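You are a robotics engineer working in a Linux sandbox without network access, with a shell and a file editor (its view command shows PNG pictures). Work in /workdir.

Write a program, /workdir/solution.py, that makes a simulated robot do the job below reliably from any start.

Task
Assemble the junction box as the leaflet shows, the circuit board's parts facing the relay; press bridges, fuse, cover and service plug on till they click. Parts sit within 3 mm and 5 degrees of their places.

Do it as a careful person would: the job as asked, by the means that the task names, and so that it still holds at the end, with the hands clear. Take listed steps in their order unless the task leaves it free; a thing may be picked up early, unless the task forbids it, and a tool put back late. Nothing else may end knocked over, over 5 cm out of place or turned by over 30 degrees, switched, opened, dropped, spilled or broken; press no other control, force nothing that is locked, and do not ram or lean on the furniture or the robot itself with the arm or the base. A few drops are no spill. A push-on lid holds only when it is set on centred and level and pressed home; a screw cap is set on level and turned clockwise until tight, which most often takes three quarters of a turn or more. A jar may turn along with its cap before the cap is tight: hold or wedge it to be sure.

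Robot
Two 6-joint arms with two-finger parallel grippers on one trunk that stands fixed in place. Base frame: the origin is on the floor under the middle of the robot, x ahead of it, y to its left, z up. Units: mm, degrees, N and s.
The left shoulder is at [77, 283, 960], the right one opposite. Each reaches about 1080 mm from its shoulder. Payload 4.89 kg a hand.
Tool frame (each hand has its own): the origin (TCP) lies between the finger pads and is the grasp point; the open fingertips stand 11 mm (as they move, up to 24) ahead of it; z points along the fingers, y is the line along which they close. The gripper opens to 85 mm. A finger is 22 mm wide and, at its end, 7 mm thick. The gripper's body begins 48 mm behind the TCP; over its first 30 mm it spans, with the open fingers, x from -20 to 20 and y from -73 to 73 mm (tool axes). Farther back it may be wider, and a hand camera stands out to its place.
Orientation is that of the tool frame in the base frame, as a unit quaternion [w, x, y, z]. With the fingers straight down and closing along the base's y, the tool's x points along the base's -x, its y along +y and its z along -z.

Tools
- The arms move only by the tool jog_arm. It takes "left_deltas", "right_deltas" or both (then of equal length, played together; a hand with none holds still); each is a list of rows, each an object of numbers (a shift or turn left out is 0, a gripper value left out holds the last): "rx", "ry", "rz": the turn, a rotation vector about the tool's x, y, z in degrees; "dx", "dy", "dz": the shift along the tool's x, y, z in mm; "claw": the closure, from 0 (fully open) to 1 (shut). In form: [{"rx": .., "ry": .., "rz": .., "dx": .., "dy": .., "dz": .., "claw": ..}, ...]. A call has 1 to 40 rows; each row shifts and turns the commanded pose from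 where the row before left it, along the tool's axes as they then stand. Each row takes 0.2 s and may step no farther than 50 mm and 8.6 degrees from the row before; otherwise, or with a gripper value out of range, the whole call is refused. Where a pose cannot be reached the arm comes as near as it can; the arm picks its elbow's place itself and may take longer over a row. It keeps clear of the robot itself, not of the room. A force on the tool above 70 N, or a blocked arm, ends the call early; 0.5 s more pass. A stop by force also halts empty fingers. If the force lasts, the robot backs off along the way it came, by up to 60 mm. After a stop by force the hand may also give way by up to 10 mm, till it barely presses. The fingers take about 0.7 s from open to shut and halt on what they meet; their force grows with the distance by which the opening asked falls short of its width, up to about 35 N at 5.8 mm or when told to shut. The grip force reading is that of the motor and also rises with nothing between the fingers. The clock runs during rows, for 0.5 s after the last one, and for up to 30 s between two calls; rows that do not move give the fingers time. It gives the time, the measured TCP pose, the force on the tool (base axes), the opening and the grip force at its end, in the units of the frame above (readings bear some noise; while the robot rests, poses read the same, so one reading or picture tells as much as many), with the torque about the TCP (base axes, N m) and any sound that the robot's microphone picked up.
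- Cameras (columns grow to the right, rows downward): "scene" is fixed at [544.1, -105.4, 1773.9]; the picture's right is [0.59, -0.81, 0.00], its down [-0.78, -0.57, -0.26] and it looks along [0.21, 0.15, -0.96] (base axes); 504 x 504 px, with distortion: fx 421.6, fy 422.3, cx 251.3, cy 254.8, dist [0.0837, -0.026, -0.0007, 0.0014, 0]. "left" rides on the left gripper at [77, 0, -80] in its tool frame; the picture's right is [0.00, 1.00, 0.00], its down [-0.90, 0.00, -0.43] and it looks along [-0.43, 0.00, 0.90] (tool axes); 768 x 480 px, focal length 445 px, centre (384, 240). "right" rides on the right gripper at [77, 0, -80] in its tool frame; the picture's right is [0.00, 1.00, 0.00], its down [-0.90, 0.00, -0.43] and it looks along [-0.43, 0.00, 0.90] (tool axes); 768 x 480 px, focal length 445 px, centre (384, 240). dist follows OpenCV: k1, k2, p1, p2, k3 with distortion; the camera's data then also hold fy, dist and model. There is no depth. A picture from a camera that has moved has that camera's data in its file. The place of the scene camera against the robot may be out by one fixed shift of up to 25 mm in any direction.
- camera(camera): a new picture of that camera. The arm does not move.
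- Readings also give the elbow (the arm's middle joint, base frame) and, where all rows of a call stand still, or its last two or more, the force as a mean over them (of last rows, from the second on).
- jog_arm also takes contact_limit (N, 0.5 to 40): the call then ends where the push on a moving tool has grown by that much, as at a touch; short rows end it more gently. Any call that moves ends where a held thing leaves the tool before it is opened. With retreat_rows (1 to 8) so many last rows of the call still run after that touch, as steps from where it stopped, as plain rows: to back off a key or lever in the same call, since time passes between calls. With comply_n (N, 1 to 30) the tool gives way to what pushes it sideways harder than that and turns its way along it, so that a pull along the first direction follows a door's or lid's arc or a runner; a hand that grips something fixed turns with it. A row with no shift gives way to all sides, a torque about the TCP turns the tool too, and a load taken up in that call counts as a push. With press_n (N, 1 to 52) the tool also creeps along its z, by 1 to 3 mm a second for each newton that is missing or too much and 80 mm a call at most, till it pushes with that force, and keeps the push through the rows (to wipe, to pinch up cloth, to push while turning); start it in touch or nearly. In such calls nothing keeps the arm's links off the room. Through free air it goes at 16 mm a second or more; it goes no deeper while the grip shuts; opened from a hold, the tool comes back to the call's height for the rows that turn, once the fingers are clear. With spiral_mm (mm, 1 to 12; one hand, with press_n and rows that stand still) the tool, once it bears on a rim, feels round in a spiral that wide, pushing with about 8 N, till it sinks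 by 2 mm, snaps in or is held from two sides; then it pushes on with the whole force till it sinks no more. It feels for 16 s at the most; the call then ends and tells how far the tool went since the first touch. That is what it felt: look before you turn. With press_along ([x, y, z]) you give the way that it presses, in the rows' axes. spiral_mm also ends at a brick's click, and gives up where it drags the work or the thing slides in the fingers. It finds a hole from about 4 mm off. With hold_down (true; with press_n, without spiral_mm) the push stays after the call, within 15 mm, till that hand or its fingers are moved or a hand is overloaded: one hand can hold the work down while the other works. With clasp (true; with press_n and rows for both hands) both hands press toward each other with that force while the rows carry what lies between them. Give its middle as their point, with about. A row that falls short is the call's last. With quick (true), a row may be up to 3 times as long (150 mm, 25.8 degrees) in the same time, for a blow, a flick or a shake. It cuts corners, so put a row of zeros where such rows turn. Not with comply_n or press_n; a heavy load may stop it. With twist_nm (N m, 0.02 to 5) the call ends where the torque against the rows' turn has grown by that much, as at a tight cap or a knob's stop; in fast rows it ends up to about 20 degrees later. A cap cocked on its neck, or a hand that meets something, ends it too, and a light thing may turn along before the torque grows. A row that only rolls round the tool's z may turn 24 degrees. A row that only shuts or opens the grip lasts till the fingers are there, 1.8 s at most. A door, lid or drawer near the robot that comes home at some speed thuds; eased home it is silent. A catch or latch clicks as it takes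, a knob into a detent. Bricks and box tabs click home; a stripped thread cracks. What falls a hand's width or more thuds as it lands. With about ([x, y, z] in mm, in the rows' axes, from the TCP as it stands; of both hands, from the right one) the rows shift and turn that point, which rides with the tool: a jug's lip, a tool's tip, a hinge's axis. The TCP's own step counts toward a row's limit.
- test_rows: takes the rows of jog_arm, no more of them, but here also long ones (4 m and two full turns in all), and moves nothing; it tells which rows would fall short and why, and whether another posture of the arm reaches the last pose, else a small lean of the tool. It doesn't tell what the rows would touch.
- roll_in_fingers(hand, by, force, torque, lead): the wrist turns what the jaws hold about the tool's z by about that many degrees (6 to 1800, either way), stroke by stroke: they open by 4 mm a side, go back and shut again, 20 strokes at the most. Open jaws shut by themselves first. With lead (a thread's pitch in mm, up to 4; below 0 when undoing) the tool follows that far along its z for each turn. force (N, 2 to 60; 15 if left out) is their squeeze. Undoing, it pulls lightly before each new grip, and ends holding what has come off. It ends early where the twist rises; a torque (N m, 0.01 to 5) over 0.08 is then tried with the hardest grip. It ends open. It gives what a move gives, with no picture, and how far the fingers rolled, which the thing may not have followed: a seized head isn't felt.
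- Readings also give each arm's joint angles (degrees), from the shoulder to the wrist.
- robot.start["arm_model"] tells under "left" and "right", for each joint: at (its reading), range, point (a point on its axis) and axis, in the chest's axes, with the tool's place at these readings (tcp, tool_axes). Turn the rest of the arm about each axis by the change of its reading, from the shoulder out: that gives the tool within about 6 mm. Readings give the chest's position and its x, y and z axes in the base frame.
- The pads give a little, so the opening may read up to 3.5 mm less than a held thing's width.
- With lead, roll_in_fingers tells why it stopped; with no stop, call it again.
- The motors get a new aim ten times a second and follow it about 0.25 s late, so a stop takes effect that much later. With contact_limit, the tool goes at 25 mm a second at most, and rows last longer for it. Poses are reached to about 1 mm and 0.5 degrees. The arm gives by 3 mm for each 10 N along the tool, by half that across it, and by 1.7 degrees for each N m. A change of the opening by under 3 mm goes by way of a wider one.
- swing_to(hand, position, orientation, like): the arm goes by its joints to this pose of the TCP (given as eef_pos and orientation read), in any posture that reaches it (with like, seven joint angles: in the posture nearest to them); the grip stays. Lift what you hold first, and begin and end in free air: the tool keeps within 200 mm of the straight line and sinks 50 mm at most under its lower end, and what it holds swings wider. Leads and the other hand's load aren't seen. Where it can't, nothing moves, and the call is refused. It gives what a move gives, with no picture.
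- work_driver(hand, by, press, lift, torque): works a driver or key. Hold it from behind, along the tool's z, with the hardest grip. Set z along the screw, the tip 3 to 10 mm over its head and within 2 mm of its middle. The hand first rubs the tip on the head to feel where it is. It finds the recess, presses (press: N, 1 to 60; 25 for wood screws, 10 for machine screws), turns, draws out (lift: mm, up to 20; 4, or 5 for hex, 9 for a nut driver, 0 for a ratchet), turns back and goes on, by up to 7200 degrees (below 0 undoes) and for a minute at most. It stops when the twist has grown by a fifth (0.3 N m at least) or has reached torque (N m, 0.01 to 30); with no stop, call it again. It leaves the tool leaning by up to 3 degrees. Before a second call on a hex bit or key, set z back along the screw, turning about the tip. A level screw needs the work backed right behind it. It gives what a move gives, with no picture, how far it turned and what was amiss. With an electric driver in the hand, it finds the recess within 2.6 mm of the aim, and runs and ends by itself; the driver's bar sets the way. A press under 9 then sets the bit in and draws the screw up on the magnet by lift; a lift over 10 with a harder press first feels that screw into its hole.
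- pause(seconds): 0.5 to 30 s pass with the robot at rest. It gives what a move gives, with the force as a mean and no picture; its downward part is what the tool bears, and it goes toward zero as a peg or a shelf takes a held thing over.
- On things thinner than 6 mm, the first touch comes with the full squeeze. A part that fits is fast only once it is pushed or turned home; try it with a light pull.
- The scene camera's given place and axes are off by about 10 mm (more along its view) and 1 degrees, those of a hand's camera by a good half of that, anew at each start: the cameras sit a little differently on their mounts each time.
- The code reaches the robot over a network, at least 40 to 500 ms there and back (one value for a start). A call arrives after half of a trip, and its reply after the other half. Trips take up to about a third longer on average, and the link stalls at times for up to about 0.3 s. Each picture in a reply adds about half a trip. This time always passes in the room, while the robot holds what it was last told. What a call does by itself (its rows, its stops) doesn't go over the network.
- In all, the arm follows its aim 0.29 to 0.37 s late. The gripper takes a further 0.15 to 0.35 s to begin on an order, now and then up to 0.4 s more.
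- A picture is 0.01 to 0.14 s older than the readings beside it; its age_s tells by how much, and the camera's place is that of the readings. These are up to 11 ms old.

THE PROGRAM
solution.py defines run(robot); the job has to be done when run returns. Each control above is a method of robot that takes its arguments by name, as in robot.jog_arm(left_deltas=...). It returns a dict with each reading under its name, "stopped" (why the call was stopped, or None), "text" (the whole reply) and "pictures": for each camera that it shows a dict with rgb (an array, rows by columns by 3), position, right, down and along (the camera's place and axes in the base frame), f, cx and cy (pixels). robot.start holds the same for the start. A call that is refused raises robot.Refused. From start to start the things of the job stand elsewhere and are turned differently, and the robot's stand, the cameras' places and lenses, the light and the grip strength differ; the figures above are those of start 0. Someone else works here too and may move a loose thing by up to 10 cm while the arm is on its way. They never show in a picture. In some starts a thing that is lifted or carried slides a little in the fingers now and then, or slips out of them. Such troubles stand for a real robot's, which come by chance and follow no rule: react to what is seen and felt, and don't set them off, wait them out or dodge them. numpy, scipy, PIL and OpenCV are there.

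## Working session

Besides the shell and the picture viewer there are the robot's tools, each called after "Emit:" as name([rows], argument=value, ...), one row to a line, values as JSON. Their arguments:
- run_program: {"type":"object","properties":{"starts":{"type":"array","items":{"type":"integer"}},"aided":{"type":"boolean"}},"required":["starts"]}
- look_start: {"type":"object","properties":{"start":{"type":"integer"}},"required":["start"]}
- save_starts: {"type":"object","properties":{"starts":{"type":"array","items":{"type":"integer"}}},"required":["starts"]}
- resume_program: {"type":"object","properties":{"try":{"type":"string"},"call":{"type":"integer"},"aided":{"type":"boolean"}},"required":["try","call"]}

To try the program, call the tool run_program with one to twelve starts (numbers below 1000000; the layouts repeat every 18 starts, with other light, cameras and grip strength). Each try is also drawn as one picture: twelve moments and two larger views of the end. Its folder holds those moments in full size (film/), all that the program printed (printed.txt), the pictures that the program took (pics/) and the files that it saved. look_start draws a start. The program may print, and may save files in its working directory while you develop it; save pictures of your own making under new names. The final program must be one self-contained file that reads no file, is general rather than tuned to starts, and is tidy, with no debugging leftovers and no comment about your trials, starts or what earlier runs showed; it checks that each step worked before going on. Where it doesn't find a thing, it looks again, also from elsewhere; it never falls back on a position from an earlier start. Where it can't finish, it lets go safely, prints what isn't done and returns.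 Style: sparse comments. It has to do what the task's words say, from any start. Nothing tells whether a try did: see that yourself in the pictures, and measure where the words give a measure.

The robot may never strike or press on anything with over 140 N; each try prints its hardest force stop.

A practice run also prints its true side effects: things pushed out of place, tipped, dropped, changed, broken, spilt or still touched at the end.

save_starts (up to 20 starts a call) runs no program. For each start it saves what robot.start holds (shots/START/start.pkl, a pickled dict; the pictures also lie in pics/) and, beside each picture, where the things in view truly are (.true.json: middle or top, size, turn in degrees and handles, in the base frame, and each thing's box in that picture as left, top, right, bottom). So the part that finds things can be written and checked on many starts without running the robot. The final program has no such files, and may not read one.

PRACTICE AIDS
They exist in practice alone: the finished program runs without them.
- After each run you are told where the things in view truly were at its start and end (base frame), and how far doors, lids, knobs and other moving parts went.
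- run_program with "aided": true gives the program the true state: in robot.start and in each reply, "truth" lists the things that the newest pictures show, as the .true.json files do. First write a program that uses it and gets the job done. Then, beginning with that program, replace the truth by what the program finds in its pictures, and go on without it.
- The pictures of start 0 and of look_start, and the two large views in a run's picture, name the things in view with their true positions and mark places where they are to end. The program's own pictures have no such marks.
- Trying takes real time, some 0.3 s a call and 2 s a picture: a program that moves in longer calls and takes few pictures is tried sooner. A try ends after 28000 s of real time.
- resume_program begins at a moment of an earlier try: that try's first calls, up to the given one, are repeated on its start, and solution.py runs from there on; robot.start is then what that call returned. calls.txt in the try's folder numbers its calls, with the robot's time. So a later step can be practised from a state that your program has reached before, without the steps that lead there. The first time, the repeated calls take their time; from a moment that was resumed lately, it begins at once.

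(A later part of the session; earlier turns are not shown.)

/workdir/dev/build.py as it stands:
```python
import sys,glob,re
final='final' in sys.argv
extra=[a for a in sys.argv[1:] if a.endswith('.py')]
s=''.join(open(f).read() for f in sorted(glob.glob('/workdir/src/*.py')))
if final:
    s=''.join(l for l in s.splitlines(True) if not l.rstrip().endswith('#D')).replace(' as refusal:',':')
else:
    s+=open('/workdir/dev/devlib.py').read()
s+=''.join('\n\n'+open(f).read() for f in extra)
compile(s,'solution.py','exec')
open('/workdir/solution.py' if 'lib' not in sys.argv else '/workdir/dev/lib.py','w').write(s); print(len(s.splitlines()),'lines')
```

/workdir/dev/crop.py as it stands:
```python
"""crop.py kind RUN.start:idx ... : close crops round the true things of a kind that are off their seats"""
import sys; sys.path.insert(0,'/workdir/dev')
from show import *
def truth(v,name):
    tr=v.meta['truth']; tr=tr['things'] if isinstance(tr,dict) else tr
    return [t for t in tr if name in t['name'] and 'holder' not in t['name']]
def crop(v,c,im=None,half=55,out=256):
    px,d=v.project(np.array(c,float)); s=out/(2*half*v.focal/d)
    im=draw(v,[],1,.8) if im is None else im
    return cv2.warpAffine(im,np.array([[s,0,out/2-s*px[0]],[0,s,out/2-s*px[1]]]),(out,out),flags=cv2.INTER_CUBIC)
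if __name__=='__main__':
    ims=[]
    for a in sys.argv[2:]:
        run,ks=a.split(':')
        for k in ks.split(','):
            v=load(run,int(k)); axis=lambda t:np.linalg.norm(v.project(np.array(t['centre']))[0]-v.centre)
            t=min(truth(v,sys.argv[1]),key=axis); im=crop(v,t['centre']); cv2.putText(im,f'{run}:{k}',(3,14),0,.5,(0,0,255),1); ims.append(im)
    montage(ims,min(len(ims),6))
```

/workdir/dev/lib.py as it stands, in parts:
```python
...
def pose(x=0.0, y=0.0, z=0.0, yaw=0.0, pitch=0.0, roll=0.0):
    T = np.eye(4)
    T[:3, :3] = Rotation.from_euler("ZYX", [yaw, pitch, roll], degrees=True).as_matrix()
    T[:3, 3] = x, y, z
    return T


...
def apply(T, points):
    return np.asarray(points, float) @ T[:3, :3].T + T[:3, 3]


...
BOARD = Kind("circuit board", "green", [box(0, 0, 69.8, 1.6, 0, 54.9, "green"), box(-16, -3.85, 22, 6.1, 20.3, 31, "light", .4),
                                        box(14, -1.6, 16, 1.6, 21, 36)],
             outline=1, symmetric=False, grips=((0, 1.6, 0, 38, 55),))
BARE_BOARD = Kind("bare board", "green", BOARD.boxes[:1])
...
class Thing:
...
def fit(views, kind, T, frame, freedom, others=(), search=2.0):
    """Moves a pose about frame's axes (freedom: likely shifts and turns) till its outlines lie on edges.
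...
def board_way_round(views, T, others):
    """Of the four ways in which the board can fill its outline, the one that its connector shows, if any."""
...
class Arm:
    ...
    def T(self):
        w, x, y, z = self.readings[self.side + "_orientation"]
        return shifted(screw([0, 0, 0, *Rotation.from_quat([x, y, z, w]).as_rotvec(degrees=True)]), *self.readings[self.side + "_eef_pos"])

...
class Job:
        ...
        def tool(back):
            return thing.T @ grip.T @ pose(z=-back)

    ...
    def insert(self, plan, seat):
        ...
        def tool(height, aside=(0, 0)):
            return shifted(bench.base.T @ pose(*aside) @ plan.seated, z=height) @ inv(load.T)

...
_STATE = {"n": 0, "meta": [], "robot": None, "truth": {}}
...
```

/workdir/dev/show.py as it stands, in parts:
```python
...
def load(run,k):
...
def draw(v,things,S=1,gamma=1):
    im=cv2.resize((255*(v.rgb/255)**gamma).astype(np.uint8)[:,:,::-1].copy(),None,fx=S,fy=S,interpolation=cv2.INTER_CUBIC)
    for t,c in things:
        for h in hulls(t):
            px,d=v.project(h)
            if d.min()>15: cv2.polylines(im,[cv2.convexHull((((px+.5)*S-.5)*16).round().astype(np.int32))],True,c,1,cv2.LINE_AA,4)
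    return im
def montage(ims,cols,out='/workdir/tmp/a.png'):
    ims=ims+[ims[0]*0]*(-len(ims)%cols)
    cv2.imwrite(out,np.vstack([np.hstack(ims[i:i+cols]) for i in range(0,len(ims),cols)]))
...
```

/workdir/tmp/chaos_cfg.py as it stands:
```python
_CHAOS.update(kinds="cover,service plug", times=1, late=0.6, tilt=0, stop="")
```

```bash
cd /workdir; export OMP_NUM_THREADS=1; python3 - <<'E'
import sys,time; sys.path.insert(0,'/workdir/dev')
from crop import *
import lib,io; lib._STATE['log']=sys.stdout; ims=[]
for ks in (range(4,8),range(18,22)):
    V=[load('24.5',j) for j in ks]; own=V[0]; T=own.tool@own.held.T
    for f in (4,1.5): T,share=fit(V,BARE_BOARD,T,T@pose(*BOARD.middle),[f]*6,own.blockers)
    print(share,[v.meta['side'] for v in V]); board_way_round(V,T,own.blockers)
    for v in V: ims.append(crop(v,apply(T,BOARD.middle),draw(v,[(Thing(BOARD,T),(0,0,255))],1,.8),70))
montage(ims,4)
E
```

```text
0.672 ['left', 'right', 'right', 'right']
   way round [0.29 0.16 0.   0.  ]
0.7756653992395437 ['right', 'left', 'left', 'left']
   way round [1.   0.04 0.   0.  ]
```

View /workdir/tmp/a.png

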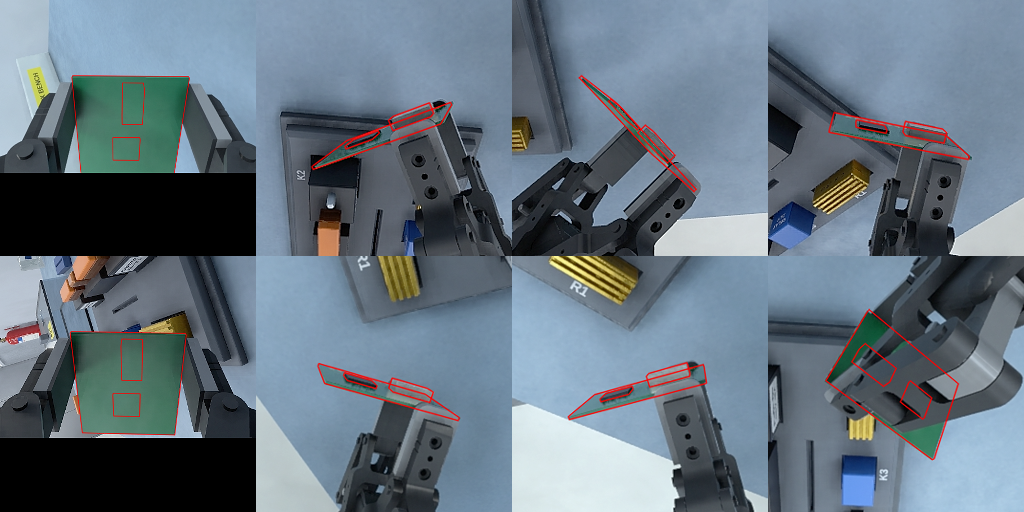

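```bash
cd /workdir && wc -l src/*.py && python3 dev/build.py && wc -l solution.py && python3 dev/names.py
```

```text
   212 src/1_shapes.py
   667 src/2_vision.py
   222 src/3_arm.py
   343 src/4_plan.py
   575 src/5_job.py
  2019 total
2104 lines
2104 solution.py
unused local area in patches
unused local least in blobs
unused local most in blobs
unused local middles in blobs
unused local areas in blobs
unused local side in spot_leaflet
unused local slope in spot_leaflet
unused local floor in bench_outline
unused local high in bench_outline
unused local span in spot_cover
unused local likeness in spot_base
unused local thing in on_bench
unused local angles in on_bench
unused local views in board_way_round
unused local T in board_way_round
unused local half in board_way_round
unused local shift in right_way_up
unused local x in misses
unused local T in misses
unused local tip in finger_boxes
unused local gap in hand_balls
unused local finger in hand_balls
unused local forearm in body
unused local but in shapes
unused local opening in make_plan
unused local readings in __init__
unused local slack in calibrate
unused local mounts in misses
unused local base in misses
unused local view in hiding_base
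unused local known in search
unused local T in lift
unused local down in follow_slide
unused local kind in _truth
unused _time
unused restore
unused run
stored only set()
```

```bash
cd /workdir && cat src/1_shapes.py src/3_arm.py
```

```text
"""Assembles the junction box: finds each part in the pictures, seats it and checks the seat."""
from collections import Counter
from dataclasses import dataclass
from functools import cache, cached_property
from itertools import islice, product

import cv2
import numpy as np
from numpy.linalg import inv, norm
from scipy.ndimage import gaussian_filter
from scipy.optimize import least_squares
from scipy.sparse import coo_matrix
from scipy.sparse.csgraph import dijkstra
from scipy.spatial.distance import cdist
from scipy.spatial.transform import Rotation


class Trouble(Exception):
    """A step did not work and has to be begun again."""


# ---------------------------------------------------------------- poses (4 x 4, mm and degrees)

UP = np.array([0.0, 0.0, 1.0])


def pose(x=0.0, y=0.0, z=0.0, yaw=0.0, pitch=0.0, roll=0.0):
    T = np.eye(4)
    T[:3, :3] = Rotation.from_euler("ZYX", [yaw, pitch, roll], degrees=True).as_matrix()
    T[:3, 3] = x, y, z
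    return T


def screw(values):
    """The pose of a shift (first three values) and a rotation vector (last three)."""
    T = np.eye(4)
    T[:3, :3] = Rotation.from_rotvec(values[3:], degrees=True).as_matrix()
    T[:3, 3] = values[:3]
    return T


def turn_of(T):
    return Rotation.from_matrix(T[:3, :3]).as_rotvec(degrees=True)


def yaw_of(T):
    return np.degrees(np.arctan2(T[1, 0] - T[0, 1], T[0, 0] + T[1, 1]))


def shifted(T, x=0.0, y=0.0, z=0.0):
    T = T.copy()
    T[:3, 3] += x, y, z
    return T


def apply(T, points):
    return np.asarray(points, float) @ T[:3, :3].T + T[:3, 3]


def ride(poses, points):
    """The points, moved by each of many poses."""
    return points @ poses[:, :3, :3].transpose(0, 2, 1) + poses[:, None, :3, 3]


def unit(vectors):
    return vectors / norm(vectors, axis=-1, keepdims=True)


def apart(A, B):
    return norm(A[:3, 3] - B[:3, 3]), norm(turn_of(inv(A) @ B))


def wrap(angle):
    return (angle + 180) % 360 - 180


# ---------------------------------------------------------------- shapes

CORNERS = np.array(list(product((0.0, 1.0), repeat=3)))
# The way in which red, green and blue change from the surroundings into a box.
TINTS = {"dark": (-.58, -.58, -.58), "light": (.58, .58, .58), "warm": (.7, 0, -.7),
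         "blue": (-.85, -.35, .4), "green": (-.7, .3, -.4), "any": (0, 0, 0), None: (np.nan,) * 3}


def box(x, y, length, width, foot, top, tint=None, bevel=0.0):
    """A box of a shape; one with no tint only hides and blocks."""
    return [x - length / 2, y - width / 2, foot, x + length / 2, y + width / 2, top, bevel, *TINTS[tint]]


def corners(boxes):
    return boxes[:, None, :3] + CORNERS * (boxes[:, None, 3:6] - boxes[:, None, :3])


def distance(boxes, points):
    """From each point to the nearest box, below zero inside it."""
    out = np.maximum(boxes[:, :3] - points[:, None], points[:, None] - boxes[:, 3:6])
    return (norm(np.maximum(out, 0), axis=2) + np.minimum(out.max(2), 0)).min(1)


def crossed(boxes, points, eye, skip=0.3):
    """Which boxes stand between each point and the eye."""
    way = eye - points
    way = (way / norm(way, axis=1, keepdims=True))[:, None] + 1e-9
    a = (boxes[:, :3] + 0.05 - points[:, None]) / way
    b = (boxes[:, 3:6] - 0.05 - points[:, None]) / way
    return np.maximum(a, b).min(2) > np.maximum(np.minimum(a, b).max(2), skip)


@dataclass(eq=False)
class Kind:
    name: str
    colour: str
    boxes: np.ndarray
    outline: int = 9        # so many of the first boxes show the colour
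    symmetric: bool = True
    grips: tuple = ()       # (turn of the closing line from y, width, y, foot and top of the faces to hold)

    def __post_init__(self):
        self.boxes = np.array(self.boxes, float)
        self.points = corners(self.boxes).reshape(-1, 3)
        self.size = np.ptp(self.points, axis=0)
        self.middle = (self.points.min(0) + self.points.max(0)) / 2
        self.radius = norm(self.points - self.middle, axis=1).max()

    @cached_property
    def skin(self):
        """Points spread over the surface."""
        points = np.array([p for b in self.boxes for p in product(*(np.linspace(b[k], b[k + 3], int((b[k + 3] - b[k]) / 22 + 2))
                                                                    for k in range(3)))])
        return points[distance(self.boxes, points) > -0.1]

    @cached_property
    def patches(self):
        """Middles and outward areas of patches of the coloured surface and of its light marks, and which are marks."""
        found = []
        for (k, b), axis, side in product(enumerate(self.boxes), range(3), (0, 1)):
            mark = k >= self.outline and (b[7:] == TINTS["light"]).all()
            if mark or k < self.outline:
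                size, counts = b[3:6] - b[:3], np.ceil((b[3:6] - b[:3]) / (self.radius / 3.5)).astype(int)
                shares = [[side] if j == axis else (np.arange(counts[j]) + 0.5) / counts[j] for j in range(3)]
                area = np.eye(3)[axis] * (2 * side - 1) * np.prod(np.delete(size / counts, axis))
                found += [[*b[:3] + share * size, *area, mark] for share in product(*shares) if norm(area) > 5]
        found = np.array(found)
        found = found[distance(self.boxes, found[:, :3] + 0.04 * unit(found[:, 3:6])) > 0]
        return found[:, :3], found[:, 3:6], found[:, 6].astype(int)


SIDES = (1, -1)
CONTACTOR = Kind("contactor", "black", [box(0, 0, 44, 36, 0, 41.6, "dark", .6)]
                 + [box(12 * s, 0, 6, 6, 41.6, 53, "light", 2.9) for s in SIDES]
                 + [box(0, 18.05 * s, 36.2, .1, 18.9, 37.2, "light") for s in SIDES],
                 outline=1, grips=((0, 36, 0, 17, 41), (90, 44, 0, 17, 41)))
BRIDGE = Kind("bridge", "orange", [box(0, 0, 51, 15.8, 0, 11, "warm", .3), box(0, 0, 50.8, 15.8, 11, 19.4, "warm", 1.2)],
              grips=((0, 16, 0, 3, 19), (90, 51, 0, 3, 19)))
FUSE = Kind("fuse", "white", [box(0, 0, 39, 21.7, 0, 30, "any", .6), box(0, 0, 72, 4, 9.5, 21, "any"), box(0, 0, 35.6, 21, 29.9, 30, "light")],
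            outline=1, grips=((0, 22, 0, 7, 30), (90, 72, 0, 6, 21)))
RESISTOR = Kind("resistor", "gold", [box(0, 0, 50, 17.8, 0, 25.2, "warm", .6), box(0, 0, 48.5, 15.4, 25.2, 28, "warm")],
                grips=((0, 18, 0, 15, 26), (90, 50, 0, 15, 26)))
RELAY = Kind("relay", "blue", [box(0, 0, 29.8, 23.9, 0, 34, "blue", .6)], grips=((0, 24, 0, 15, 34), (90, 30, 0, 15, 34)))
BOARD = Kind("circuit board", "green", [box(0, 0, 69.8, 1.6, 0, 54.9, "green"), box(-16, -3.85, 22, 6.1, 20.3, 31, "light", .4),
                                        box(14, -1.6, 16, 1.6, 21, 36)],
             outline=1, symmetric=False, grips=((0, 1.6, 0, 38, 55),))
BARE_BOARD = Kind("bare board", "green", BOARD.boxes[:1])
PLUG = Kind("service plug", "orange", [box(0, 0, 31, 25.5, 0, 28.5, "warm", .3), box(0, 0, 47.8, 37.9, 28.5, 32.4, "warm", .6),
                                       box(0, 0, 39.8, 13.9, 32.4, 50.1, "warm", 1.5)],
            grips=((0, 14, 0, 34.5, 50), (90, 40, 0, 34.5, 50)))
COVER = Kind("cover", "yellow", [box(82, -12, 50, 30, 69, 69.1, "warm"), box(0, -12, 59.7, 11.7, 69, 86.9, "any", 1.5)]
             + [box(0, 76.3 * s, 246, 3.4, 66, 69, "dark") for s in SIDES]
             + [box(121.3 * s, 0, 3.4, 156, 66, 69, "dark") for s in SIDES] + [box(0, 0, 238, 148, 63, 66)]
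             + [box(0, 76.3 * s, 246, 3.4, 0, 66) for s in SIDES] + [box(121.3 * s, 0, 3.4, 156, 0, 66) for s in SIDES],
             outline=1, symmetric=False, grips=((0, 12, -12, 71.5, 87),))
BASE = Kind("base", "grey", [box(0, 0, 250, 160, 0, 8), box(0, 0, 238, 148, 8, 19.9), box(0, 35, 72, 30, 20, 49.6, "dark", .5),
                             box(0, 35, 18.2, 12.4, 49.6, 69, "warm", 1.5)]
            + [box(-70 + 29.6 * s, -44, 11.5, 11.3, 20, 41.8, "warm") for s in SIDES]
            + [box(-70 + 38 * s, -44, 4, 11, 20, 41.8) for s in SIDES]
            + [box(28 * s, 35, 6, 6, 49.6, 61, "light", 2.9) for s in SIDES], outline=3, symmetric=False)
HOLDER = Kind("board holder", "navy", [box(0, 0, 90, 35.8, 0, 16, "blue", .6), box(0, 0, 70, 3, 16, 59)])
EMPTY_HOLDER = Kind("empty holder", "navy", HOLDER.boxes[:1])
LEAFLET = Kind("leaflet", "white", [box(0, 15 + 15 * k, 420, 30, 0 if k == 0 else 30 * k - 30, 30 * k + 30) for k in range(9)]
               + [box(0, 96, 420, 193, 0, 5)], symmetric=False)
# Middles of the white lettering on the base: K1, K2, F1, K3, R1.
LETTERS = np.array([[-75.67, 62.9, 20], [74.75, 63, 20], [-70.63, -63.85, 20], [7.77, -63.95, 20], [74.24, -63.9, 20]])


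@dataclass(eq=False)
class Thing:
    kind: Kind
    T: np.ndarray
    score: float = 0.0
    blur: float = 0.0       # how far off the pose may be
    views: tuple = ()       # pictures that show it as it lies now

    @property
    def middle(self):
        return apply(self.T, self.kind.middle)


@dataclass(eq=False)
class Seat:
    name: str
    kind: Kind
    T: np.ndarray           # on the base
    entry: float            # the height over the seat at which the part is first guided
    clicks: bool = False


SEATS = (Seat("contactor K1", CONTACTOR, pose(-75, 35, 8), 12), Seat("contactor K2", CONTACTOR, pose(75, 35, 8), 12),
         Seat("bridge at K1", BRIDGE, pose(-45.5, 35, 49.6), 11.5, True), Seat("bridge at K2", BRIDGE, pose(45.5, 35, 49.6), 11.5, True),
         Seat("fuse", FUSE, pose(-70, -44, 20), 12.5, True),
         Seat("resistor", RESISTOR, pose(75, -44, 8), 12), Seat("relay", RELAY, pose(8, -44, 8), 12),
         Seat("circuit board", BOARD, pose(0, -5, 8), 12),
         Seat("cover", COVER, pose(0, 0, 8), 12, True), Seat("service plug", PLUG, pose(0, 35, 49.6), 27.5, True))


# ---------------------------------------------------------------- the arms

CAMERA = np.array([[0, -0.903, -0.43, 77], [1, 0, 0, 0], [0, -0.43, 0.903, -80], [0, 0, 0, 1]], float)
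WIDEST = 85.0


def fingertip(gap):
    """How far the fingertips stand ahead of the TCP."""
    return 24.1 - 55 * (1 - np.sqrt(1 - ((gap / 2 - 5) / 58) ** 2))


def finger_boxes(gap):
    tip = fingertip(gap)
    return np.array([box(0, s * (gap / 2 + out), length, width, tip - back, tip - front) for s in SIDES
                     for out, length, width, back, front in ((3.5, 23.5, 9, 39, -1), (10.5, 16, 8, 40, 5), (16, 33, 36, 70, 37))])


def hand_balls(gap):
    """Balls (x, y, z, radius) that cover the fingers, the gripper, its camera and the wrist."""
    finger = ([[x, 3.6, -back, 3.7] for x in (-7.5, 0, 7.5) for back in (3.6, 11, 19, 27)]
              + [[x, 10, -back, 3.7] for x in (-3.5, 3.5) for back in (9.5, 17, 25)]
              + [[-6, 9, -42, 10], [6, 9, -42, 10], [0, 26, -53, 10]])
    return np.array([[x, s * (gap / 2 + y), fingertip(gap) + z, radius] for s in SIDES for x, y, z, radius in finger]
                    + [[0, y, -67, 21] for y in (-53, -26, 0, 26, 53)]
                    + [[82, 0, -98, 30], [55, 0, -115, 16], [-42, 0, -103, 27],
                       [0, 0, -125, 40], [0, 0, -165, 42], [0, 0, -205, 46], [0, 0, -255, 62]])


def downward(yaw, tilt=0.0):
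    """The tool pointing down, leaning by tilt away from its camera."""
    return pose(yaw=yaw, pitch=180 - tilt)


def aimed(target, yaw, tilt, reach):
    """The tool's pose at which its camera looks at a point from that far."""
    camera = downward(yaw, tilt) @ CAMERA
    return shifted(downward(yaw, tilt), *(target - camera[:3, 2] * reach - camera[:3, 3]))


def lean_and_yaw(T):
    axis = np.cross([0, 0, -1], T[:3, 2])
    lean = axis / max(norm(axis), 1e-9) * np.degrees(np.arctan2(norm(axis), -T[2, 2]))
    return lean, yaw_of(screw([0, 0, 0, *-lean]) @ T @ downward(0))


@dataclass
class Load:
    kind: Kind
    T: np.ndarray           # in the tool's frame
    seen: np.ndarray        # the same, as the hand's camera makes it out
    gap: float              # of the fingers, when they took it
    opening: float          # to let go of it
    depth: float            # how far they then have to draw back
    dropped: bool = False
    doubtful: bool = False  # it is no longer held as it was taken, and how is not known


class Arm:
    def __init__(self, robot, side, readings):
        self.robot, self.side, self.readings = robot, side, readings
        model = robot.start["arm_model"][side]
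        points, axes = np.array(model["point"]), np.array(model["axis"])
        self.shoulder = points[0] + robot.start["chest position"]
        self.upper = norm(np.cross(points[3] - points[1], axes[1]))
        self.fore = norm(np.cross(points[4] - points[3], axes[1]))
        self.offset = (points[6] - points[0]) @ axes[1]
        self.wrist = abs((points[6] - points[5]) @ axes[5])
        self.length = (points[5] - model["tcp"]) @ UP
        self.outward = np.sign(self.shoulder[1])
        self.rest = pose(420, 480 * self.outward, 1080) @ downward(0)
        self.picture = robot.start["pictures"][side]
        self.camera = inv(self.T) @ View(self.picture).given
        self.mount = np.eye(4)
        self.aim = self.T       # the commanded pose
        self.partner = None
        self.load = None
        self.clicked = False
        self.failures = Counter()   # of each grip

    @property
    def T(self):
        w, x, y, z = self.readings[self.side + "_orientation"]
        return shifted(screw([0, 0, 0, *Rotation.from_quat([x, y, z, w]).as_rotvec(degrees=True)]), *self.readings[self.side + "_eef_pos"])

    @property
    def gap(self):
        return float(np.clip(self.readings[self.side + "_finger_gap"], 0, WIDEST))

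    @property
    def holding(self):
        return bool(self.load) and not self.load.dropped and self.gap > 0.7

    def joints(self, T):
        """For one tool pose or many: the wrist's first joint as seen from the shoulder, the way to it from the second, and ahead."""
        centre = T[..., :3, 3] - self.length * T[..., :3, 2] - self.shoulder
        heading = np.arctan2(centre[..., 1], centre[..., 0]) - np.arcsin(np.clip(self.offset / norm(centre[..., :2], axis=-1), -1, 1))
        ahead = np.stack([np.cos(heading), np.sin(heading), 0 * heading], -1)
        link = unit(np.cross(T[..., :3, 2], np.cross(ahead, UP)))
        return centre + self.wrist * link - self.offset * np.cross(UP, ahead), link, ahead

    def posture(self, T):
        """The distance from shoulder to wrist, the last joint's angle and the arm's heading."""
        wrist, link, ahead = self.joints(T)
        roll = np.arctan2((link * T[..., :3, 1]).sum(-1), (link * T[..., :3, 0]).sum(-1))
        return norm(wrist, axis=-1), np.degrees(roll), np.degrees(np.arctan2(ahead[..., 1], ahead[..., 0]))

    def reaches(self, T, spare=0.0):
        stretch, roll, _ = self.posture(T)
        return (230 < stretch) & (stretch < self.upper + self.fore - 6 - spare) & (abs(roll) < 172 - spare / 2)

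    def body(self, poses, gap=None):
        """Balls that cover hand, wrist and forearm at each pose: with that gap, else as the hand is, with its load."""
        poses, balls = np.asarray(poses), hand_balls(self.gap if gap is None else gap)
        if self.load and gap is None:
            balls = np.vstack([balls, np.pad(apply(self.load.T, self.load.kind.skin), ((0, 0), (0, 1)))])
        wrist, _, ahead = self.joints(poses)
        stretch, aside = norm(wrist, axis=1, keepdims=True), np.cross(UP, ahead)
        bend = np.arccos(np.clip((self.fore ** 2 + stretch ** 2 - self.upper ** 2) / (2 * self.fore * stretch), -1, 1))
        forearm = np.sin(bend) * np.cross(unit(wrist), aside) - np.cos(bend) * unit(wrist)
        links = [wrist + share * self.offset * aside for share in (0, 0.5, 1)] + [wrist + far * forearm for far in (70, 140, 210)]
        centres = np.hstack([ride(poses, balls[:, :3]), np.stack(links, 1) + self.shoulder])
        radii = np.r_[balls[:, 3], 56, 48, 52, 45, 45, 45]
        return np.dstack([centres, np.tile(radii, (len(poses), 1))])

    def line(self, A, B, shares):
        """Poses between two, turning the way round that the last joint allows."""
        (lean_a, yaw_a), (lean_b, yaw_b) = lean_and_yaw(A), lean_and_yaw(B)
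        swing = sum(self.posture(B)[1:]) - sum(self.posture(A)[1:])
        turn = swing + wrap(yaw_b - yaw_a - swing)
        shares = np.array(shares)[:, None]
        leans = Rotation.from_rotvec(lean_a + shares * (lean_b - lean_a), degrees=True)
        poses = np.tile(np.eye(4), (len(shares), 1, 1))
        poses[:, :3, :3] = (leans * Rotation.from_rotvec((yaw_a + shares * turn) * UP, degrees=True)).as_matrix()
        poses[:, :3, 3] = A[:3, 3] + shares * (B[:3, 3] - A[:3, 3])
        return poses @ downward(0)

    def steps(self, A, B, shift, turn):
        """How many steps of this size the line takes."""
        poses = self.line(A, B, np.linspace(0, 1, 5))
        return max(apart(A, B)[0] / shift, sum(apart(*pair)[1] for pair in zip(poses, poses[1:])) / turn)

    def hear(self, reply):
        self.readings.update(reply)
        self.clicked |= "snap" in str(reply.get("heard"))
        if self.load and "left the tool" in str(reply["stopped"]):
            self.load.dropped = True
        return reply

    def call(self, rows, **options):
        return self.hear(self.robot.jog_arm(**{self.side + "_deltas": rows}, **options))

    def follow(self, poses, **options):
        """Runs through the poses; gives the reply of the last call."""
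        while True:
            rows = []
            for T in poses[:40]:
                step, self.aim = inv(self.aim) @ T, T
                rows.append(dict(zip(("dx", "dy", "dz", "rx", "ry", "rz"), map(float, [*step[:3, 3], *turn_of(step)]))))
            reply, poses = self.call(rows, **options), poses[40:]
            if reply["stopped"] or apart(self.aim, self.T)[0] > 15:
                self.aim = self.T
                return reply
            if not len(poses):
                return reply

    def travel(self, waypoints, speed=42.0):
        """With a load, it stops at a light touch."""
        poses, start = [], self.aim
        for goal in waypoints:
            count = int(self.steps(start, goal, min(speed, 20) if self.load else speed, 7.5) + 3)
            pace = np.minimum(np.minimum(np.arange(count) + 1, (count - np.arange(count)) * 0.9), 3)
            poses.extend(self.line(start, goal, np.cumsum(pace) / pace.sum()))
            start = goal
        reply = self.follow(poses + 3 * [start], **({"contact_limit": 3} if self.load else {}))
        if reply["stopped"] or apart(start, self.T)[0] > 15:
            raise Trouble(f"the {self.side} arm was stopped: {reply['stopped']}")

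    def settle(self, goal):
        """A short move in free air that ends free of the drift that relative rows gather."""
        if apart(self.aim, goal)[0] > 12:
            self.travel([goal], 20)
        x, y, z, w = Rotation.from_matrix(goal[:3, :3]).as_quat().tolist()
        try:
            reply = self.hear(self.robot.swing_to(hand=self.side, position=goal[:3, 3].tolist(), orientation=[w, x, y, z],
                                                  like=self.readings[self.side + "_joint angles"]))
            self.aim = self.T if reply["stopped"] else goal
        except self.robot.Refused as refusal:
            log("swing refused", refusal)  #D
            self.aim = self.T
            reply = self.creep(goal, 3)
        if reply["stopped"]:
            raise Trouble(f"the {self.side} arm was stopped: {reply['stopped']}")

    def creep(self, goal, step, limit=None):
        """A slow straight move; with limit it ends at a touch of that force."""
        start, count = self.aim, int(self.steps(self.aim, goal, step, 2.0)) + 1
        reply = self.follow(self.line(start, goal, np.arange(1, count + 1) / count), **({"contact_limit": limit} if limit else {}))
        if "on the row's line" in (reply["stopped"] or ""):
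            way = goal[:3, 3] - start[:3, 3]
            self.aim, = self.line(start, goal, [(self.T[:3, 3] - start[:3, 3]) @ way / max(way @ way, 1e-6)])
        return reply

    def open_to(self, gap):
        return self.call([{"claw": float(np.clip(1 - gap / WIDEST, 0, 1))}])

    def view(self, T=None):
        """The last picture; with T, placed as if the tool had stood there."""
        view = View(self.picture, self.mount)
        if T is not None:
            view.T = T @ self.camera @ self.mount
        view.tool = view.T @ inv(self.camera @ self.mount)
        view.blockers = [(finger_boxes(self.gap), view.tool)]
        return view

    def look(self):
        reply = self.robot.camera(camera=self.side)
        _STATE["truth"] = reply.get("truth") or []  #D
        self.picture = reply["pictures"][self.side]
        keep(self, self.view())  #D
        return self.view()
```

```bash
cd /workdir && cat src/5_job.py | head -330
```

```text
# ---------------------------------------------------------------- the job

MOST_STEPS = 24  # for one seat
SAG = 30.0      # how much lower a load may hang when its hold is in doubt


class Job:
    def __init__(self, robot):
        readings = dict(robot.start)
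        self.arms = left, right = [Arm(robot, side, readings) for side in ("left", "right")]
        left.partner, right.partner = right, left
        self.robot, self.bench = robot, Bench()
        self.upset = False
        self.missing = []       # (kind, where it was last known to be)
        _STATE["job"] = self  #D

    def move(self, arm, goal):
        if not arm.partner.load and apart(arm.partner.aim, arm.partner.rest)[0] > 30:
            arm.partner.travel(route(self.bench, arm.partner, arm.partner.rest))
        arm.travel(route(self.bench, arm, goal))

    # ------------------------------------------------------------ looking round

    def overview(self):
        """Pictures of the whole bench, from high over it."""
        views = []
        for arm in self.arms:
            for x, y, tilt in ((560, 390, -20), (740, 390, -5), (740, 130, -5), (560, 130, -20)):
                T = aimed(np.array([x, y * arm.outward, self.bench.floor + 420]), 0, tilt, 0)
                self.move(arm, T)
                views.append((arm, arm.look()))
        return views

    def survey(self):
        bench = self.bench
        for arm in self.arms:
            arm.travel([shifted(arm.aim, z=max(arm.rest[2, 3] - 100 - arm.aim[2, 3], 0)), arm.rest])
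        views = self.overview()
        bases = [base for _, view in views for base in bench.note_large(view)]
        if not bases:
            raise Trouble("the base was not found")
        bench.base = max(bases, key=lambda base: base.score)
        self.calibrate()
        bench.loose = []
        for arm, view in views:
            view.T = view.given @ arm.mount
            bench.note_large(view)
        bench.outline = bench_outline([view for _, view in views], bench.floor, *REACH)
        for _, view in views:
            bench.note_small(view, *REACH)
        log_things(bench)  #D

    def calibrate(self):
        """Finds how the hand cameras sit, and the base's pose, from its lettering seen from all round."""
        bench, views = self.bench, []
        for arm in self.arms[::-1]:
            target = apply(bench.base.T, [0, 0, 20])
            heading = arm.posture(shifted(downward(0), *target))[2]
            for turn, tilts, reach in ((0, (-22,), 340), (0, (18,), 260), (-80, (0, -20), 250), (-150, (-22, -35), 270),
                                       (80, (12, -5, -20), 300), (150, (-5, -22, -35), 250)):
                for tilt in tilts:
                    T = aimed(target, heading + turn, tilt, reach)
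                    if arm.reaches(T, 10) and bench.rooms(arm, [T], WIDEST)[0] > 30:
                        self.move(arm, T)
                        views.append((arm, arm.look()))
                        break
        guess, x = bench.base.T, np.zeros(16)
        scales = np.array([8, 8, 8, .6, .6, .6] * 2 + [20, 20, 20, 5])

        def solution(x):
            return {arm: screw(x[6 * k:6 * k + 6]) for k, arm in enumerate(self.arms)}, guess @ pose(*x[12:])

        def misses(x):
            mounts, base = solution(x)
            return np.concatenate([(view.project(apply(base, LETTERS[k]), view.given @ mounts[arm])[0] - pixel) / 0.4
                                   for arm, view, k, pixel in seen] + [x / scales])

        for slack in (26, 5):
            seen = [(arm, view, *letter) for arm, view in views for letter in read_letters(view, bench.base.T, slack=slack).items()]
            if min(sum(sight[0] is arm for sight in seen) for arm in self.arms) < 8:
                raise Trouble("the base's lettering was not read")
            result = least_squares(misses, x, loss="soft_l1", x_scale=scales)
            x = result.x
            mounts, bench.base.T = solution(x)
            for arm, view in views:
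                arm.mount = mounts[arm]
                view.T = view.given @ arm.mount
        log("calibration", len(views), len(seen), x.round(2), "rms", (0.4 * result.fun[:-16].std()).round(2))  #D
        if np.median(abs(result.fun[:-16])) > 2:
            raise Trouble("the pictures of the base do not agree")
        bench.floor = bench.base.T[2, 3]

    def look_at(self, target, reach, merit, arms=None):
        """A picture of a point, from where it has the most merit and is easy to take."""
        options = []
        for arm in arms or self.arms:
            heading = arm.posture(shifted(downward(0), *target))[2]
            for turn, tilt in product(range(-160, 161, 40), (0, 15, -15)):
                T = aimed(target, heading + turn, tilt, reach)
                if arm.reaches(T, 15) and self.bench.rooms(arm, [T], None if arm.load else WIDEST)[0] > 25:
                    effort = abs(turn) / 400 + abs(tilt) / 100 + sum(apart(arm.aim, T)) / 1500
                    options.append((merit(arm.view(T)) - effort, arm, T))
        if not options:
            raise Trouble("there is no place to look from")
        _, arm, T = max(options, key=lambda option: option[0])
        self.move(arm, T)
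        if not arm.load and arm.gap < WIDEST - 5:
            arm.open_to(WIDEST)
        return arm.look()

    def look_round(self, target, reach, count, arms=None):
        views = []

        def merit(view):
            return min([norm(view.eye - old.eye) / 100 for old in views] + [2.5]) + 2 * view.sees(target[None], others=self.bench.shapes())[0]

        for _ in range(count):
            views.append(self.look_at(target, reach, merit, arms))
        return views

    def hiding_base(self, view):
        loads = [(arm.load.kind.boxes, view.tool @ arm.load.T) for arm in self.arms if arm.load and arm.load.kind is not COVER]
        return self.bench.shapes([self.bench.base]) + loads

    def find_base(self, part=None, unlike=()):
        """Reads the base's pose anew; gives the picture, which also shows the part."""
        bench, views = self.bench, list(unlike)

        def merit(view):
            shown = len(outline_points(view, part.kind.boxes, part.T, bench.shapes([part]))[0]) if part else 0
            if part and part.kind is BOARD and (view.eye - part.middle) @ part.T[:3, 1] > -20:
                shown /= 4
            letters = len(letters_due(view, bench.base.T, self.hiding_base(view)))
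            return (0, 0, 3, 3.4, 3.5, 3.5)[letters] + np.sqrt(shown) / 2 + min([norm(view.eye - old.eye) / 70 for old in views] + [2])

        for reach in (240, 260, 340, 400):
            views.append(view := self.look_at(apply(bench.base.T, [0, 0, 25]), reach, merit, [arm for arm in self.arms if arm.load]))
            others = self.hiding_base(view)
            T = base_by_letters(view, bench.base.T, others, 5, 5, 2)
            if T is None:
                guesses = [base.T @ pose(yaw=turn) for base in spot_base(view, bench.floor, *REACH) for turn in (0, 180)]
                found = [T for guess in [bench.base.T, *guesses] if (T := base_by_letters(view, guess, others, 15, 15, 2)) is not None]
                T = base_by_letters(view, found[0], others, 5, 5, 2) if found else None
            log("   base", None if T is None else brief(inv(bench.base.T) @ T), len(letters_due(view, bench.base.T, others)))  #D
            if T is not None:
                bench.move_base(T)
                return view
        raise Trouble("the base was not found again")

    # ------------------------------------------------------------ finding a part

    def search(self, kind, near):
        """Looks for a part in any pose: round a place, and then wherever the bench shows its colour."""
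        bench = self.bench
        if self.search_round(kind, near):
            return
        views, known = [view for _, view in self.overview()], bench.things
        for view in views:
            bench.note_large(view)
            bench.note_small(view, *REACH)
        new = [thing for thing in bench.all_of(kind) if thing not in known]
        bench.loose = [thing for thing in bench.loose if thing not in new]
        places = [thing.middle[:2] for thing in new] + list(islice(Hunt(views, kind, bench, *REACH).likely_places(), 4))
        if not any(self.search_round(kind, place) for place in places):
            raise Trouble(f"no {kind.name} was found")

    def search_round(self, kind, near):
        bench = self.bench
        homes = [shifted(bench.base.T @ seat.T, z=seat.entry * share) for seat in SEATS for share in (0, 0.6)
                 if seat.kind is kind and seat not in bench.fitted]
        guesses = [T for T in homes if norm(T[:2, 3] - near) < 80]
        for reach, span in ((300, 170), (240, 70)) if kind is not COVER else ((430, 260), (400, 200)):
            views = self.look_round(np.array([*near, bench.floor + 25]), reach, 4)
            bench.refresh(views, near, span)
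            thing = make_out_cover(views, bench.shapes()) if kind is COVER else Hunt(views, kind, bench, near - span, near + span).find(guesses)
            log("   made out", thing and (thing.middle, brief(thing.T), round(float(thing.score), 2)), truth_of(kind))  #D
            if not thing:
                return False
            if norm(thing.middle[:2] - near) < 60 and thing.score > 0.55:
                break
            near, guesses = thing.middle[:2], [thing.T]
        if kind is BOARD and (turned := board_way_round(views, thing.T, bench.shapes())) is not None:
            thing.T = turned
        if kind in MARKS:
            views.append(self.look_at(thing.middle, 200, lambda view: 4 * abs(unit(view.eye - thing.middle) @ thing.T[:3, 1])
                                      * view.sees(thing.middle[None], others=bench.shapes())[0]))
            thing.T = right_way_up(views, kind, thing.T, bench.shapes())
        if thing.T[2, 2] > 0.997 and abs(thing.T[2, 3] - bench.floor) < 2.5:
            T = pose(*thing.T[:2, 3], bench.floor, yaw_of(thing.T))
            thing.T, _ = fit(views, kind, T, T, [1, 1, 0, 0, 0, 1], bench.shapes())
        thing.views, thing.score = views, 0.9
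        self.take_in(thing)
        return True

    def take_in(self, thing):
        """A part that was found is loose, unless it sits in its seat."""
        bench = self.bench
        for seat, turn in product(SEATS, (0, 180) if thing.kind.symmetric else (0,)):
            home = bench.base.T @ seat.T @ pose(yaw=turn)
            off = inv(home) @ thing.T
            if seat.kind is thing.kind and seat not in bench.fitted and norm(off[:2, 3]) < 2.5 and norm(turn_of(off)) < 4 \
                    and off[2, 3] < (seat.entry - 4 if seat.clicks else 2):
                bench.fitted[seat] = Thing(seat.kind, home)
                if seat.clicks:
                    self.press(seat)
                return
        bench.loose.append(thing)

    def find_board(self):
        """Takes in the board where it stands in its holder."""
        bench = self.bench
        for holder in bench.all_of(HOLDER)[:1]:
            views = self.look_round(holder.middle, 250, 2)
            for view in views:
                bench.note_near(view, holder.middle[:2])
            holder.kind, T = EMPTY_HOLDER, holder.T @ pose(z=4)
            T, share = fit(views, BARE_BOARD, T, T, [3, 1, 0, 3, 0, 2], bench.shapes())
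            log("   board", share, brief(T))  #D
            if share > 0.5 and (T := board_way_round(views, T, bench.shapes())) is not None:
                bench.loose.append(Thing(BOARD, T, 0.9, views=views))
            else:
                self.missing.append((BOARD, holder.middle[:2]))
        bench.board_is_out = True
        bench.loose = [thing for thing in bench.loose if thing.kind is not HOLDER]

    def choose(self, seat):
        """The best plan for any of the loose parts that suit the seat."""
        bench = self.bench
        things = bench.all_of(seat.kind)[:bench.wanted().count(seat.kind)]
        plans = [plan for thing in things if (plan := make_plan(bench, self.arms, thing, seat))]
        if not plans:
            for thing in things:
                self.lose(thing)
            raise Trouble(f"the {seat.kind.name} can't be gripped where it lies")
        return min(plans, key=lambda plan: plan.cost - 1000 * (not bench.stands(plan.thing)))

    def lose(self, thing):
        self.bench.loose = [other for other in self.bench.loose if other is not thing]
        self.missing.append((thing.kind, thing.middle[:2]))

    # ------------------------------------------------------------ picking up

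    def measure(self, thing, views):
        """Corrects a part's pose by pictures; the last of them has to show it about where it was."""
        bench, kind = self.bench, thing.kind
        others = bench.shapes([thing])
        for some in (views[-1:], views):
            if bench.stands(thing):
                T, share = fit(some, kind, thing.T, thing.T, [3, 3, 0, 0, 0, 2], others)
            else:
                T, share = fit(some, kind, thing.T, thing.T @ pose(*kind.middle), [1, 1, 1, 1, 1, 1], others)
            log("   measured", brief(T), "share", share, "moved", brief(inv(thing.T) @ T))  #D
            if share < (0.55 if bench.stands(thing) else 0.3):
                self.lose(thing)
                raise Trouble(f"the {kind.name} is not where it was")
        thing.T = T

    def pick(self, plan):
        arm, grip, thing, bench = plan.arm, plan.grip, plan.thing, self.bench
        near = grip.depth + 12

        def tool(back):
            return thing.T @ grip.T @ pose(z=-back)

        backs = [back for back in ((170, 140, 110, 80) if thing.kind is COVER else (110, 90, 70, 50))
                 if back > near and arm.reaches(tool(back)) and bench.rooms(arm, [tool(back)], WIDEST)[0] > 10]
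        if arm.gap < WIDEST - 5:
            arm.open_to(WIDEST)
        self.move(arm, tool(backs[0] if backs else near + 10))
        views = [*thing.views, arm.look()]
        bench.note_near(views[-1], thing.middle[:2])
        self.measure(thing, views)
        arm.open_to(plan.opening)
        arm.settle(tool(near))
        self.measure(thing, [*views, arm.look()])
        if apart(arm.aim, tool(near))[0] > 1:
            arm.settle(tool(near - 2))
        arm.creep(tool(0), 4, 6)
        if apart(arm.T, tool(0))[0] > 3:
            self.lose(thing)
            raise Trouble(f"the fingers met something on the way to the {thing.kind.name}")
        arm.open_to(0)
        log("   gap", arm.gap, "force", arm.force, "off", brief(inv(tool(0)) @ arm.T))  #D
        if not max(grip.width - 4, 0.7) < arm.gap < grip.width + 2.5:
            arm.open_to(plan.opening)
            self.lose(thing)
            raise Trouble(f"the {thing.kind.name} was not gripped")

        # The fingers centre the part and square it up.
        view = arm.look()
        off = inv(view.tool) @ thing.T @ grip.T
        held = screw(np.r_[off[:3, 3], turn_of(off)] * [1, 0, 1, 0, 1, 0]) @ inv(grip.T)
        bench.loose = [other for other in bench.loose if other is not thing]
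        seen, _ = fit([view], thing.kind, view.tool @ held, view.tool @ pose(z=10), [.8, .5, .8, 0, 1, 0], bench.shapes())
        arm.load = Load(thing.kind, held, inv(view.tool) @ seen, arm.gap, plan.opening, grip.depth)
        if arm.partner.load:
            self.let_go(arm.partner)
        else:
            self.lift(arm, thing)

    def lift(self, arm, thing):
        """Lifts a part clear of its neighbours, and puts it back if it slides."""
        poses = [T for z in range(25, 100, 8) if arm.reaches(T := shifted(arm.aim, z=z))] or [shifted(arm.aim, z=25)]
        reply = arm.creep(poses[np.argmax(self.bench.rooms(arm, poses) > 8)], 4, 12)
        log("   lifted", reply["stopped"], arm.gap, arm.force)  #D
        if self.follow_slide(arm) > 4 or reply["stopped"]:
            self.lower(arm, thing.T)
            raise Trouble(f"the {thing.kind.name} did not come up as it should")

    def follow_slide(self, arm, view=None):
        """Corrects the load's pose by as much as it has slid down in the fingers; gives that."""
        load = arm.load
        if not arm.holding:
            raise Trouble(f"the {load.kind.name} slipped out")
        if load.doubtful:
            return 0.0
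        view, others = view or arm.look(), self.bench.shapes()
        down = unit(view.tool[:3, 1] * view.tool[2, 1] - UP)
        slides = np.arange(-6, 28, 0.5)
        poses = [shifted(view.tool @ load.seen, *slide * down) for slide in slides]
        scores = np.array([level_evidence(view, load.kind, T, others) for T in poses]) - 0.003 * abs(slides)
        best = scores.argmax()
        log("   hold", slides[best], scores[best], scores[slides == 0], truth_held(arm))  #D
        if abs(arm.gap - load.gap) > 2.5 or (scores[best] < 0.2 and load.kind is not BOARD):
            load.T, load.doubtful = inv(view.tool) @ shifted(view.tool @ load.T, z=-SAG), True
            return SAG
        if abs(slides[best]) < 2 or scores[best] < max(0.3, scores[slides == 0][0] + 0.2):
            return 0.0
```

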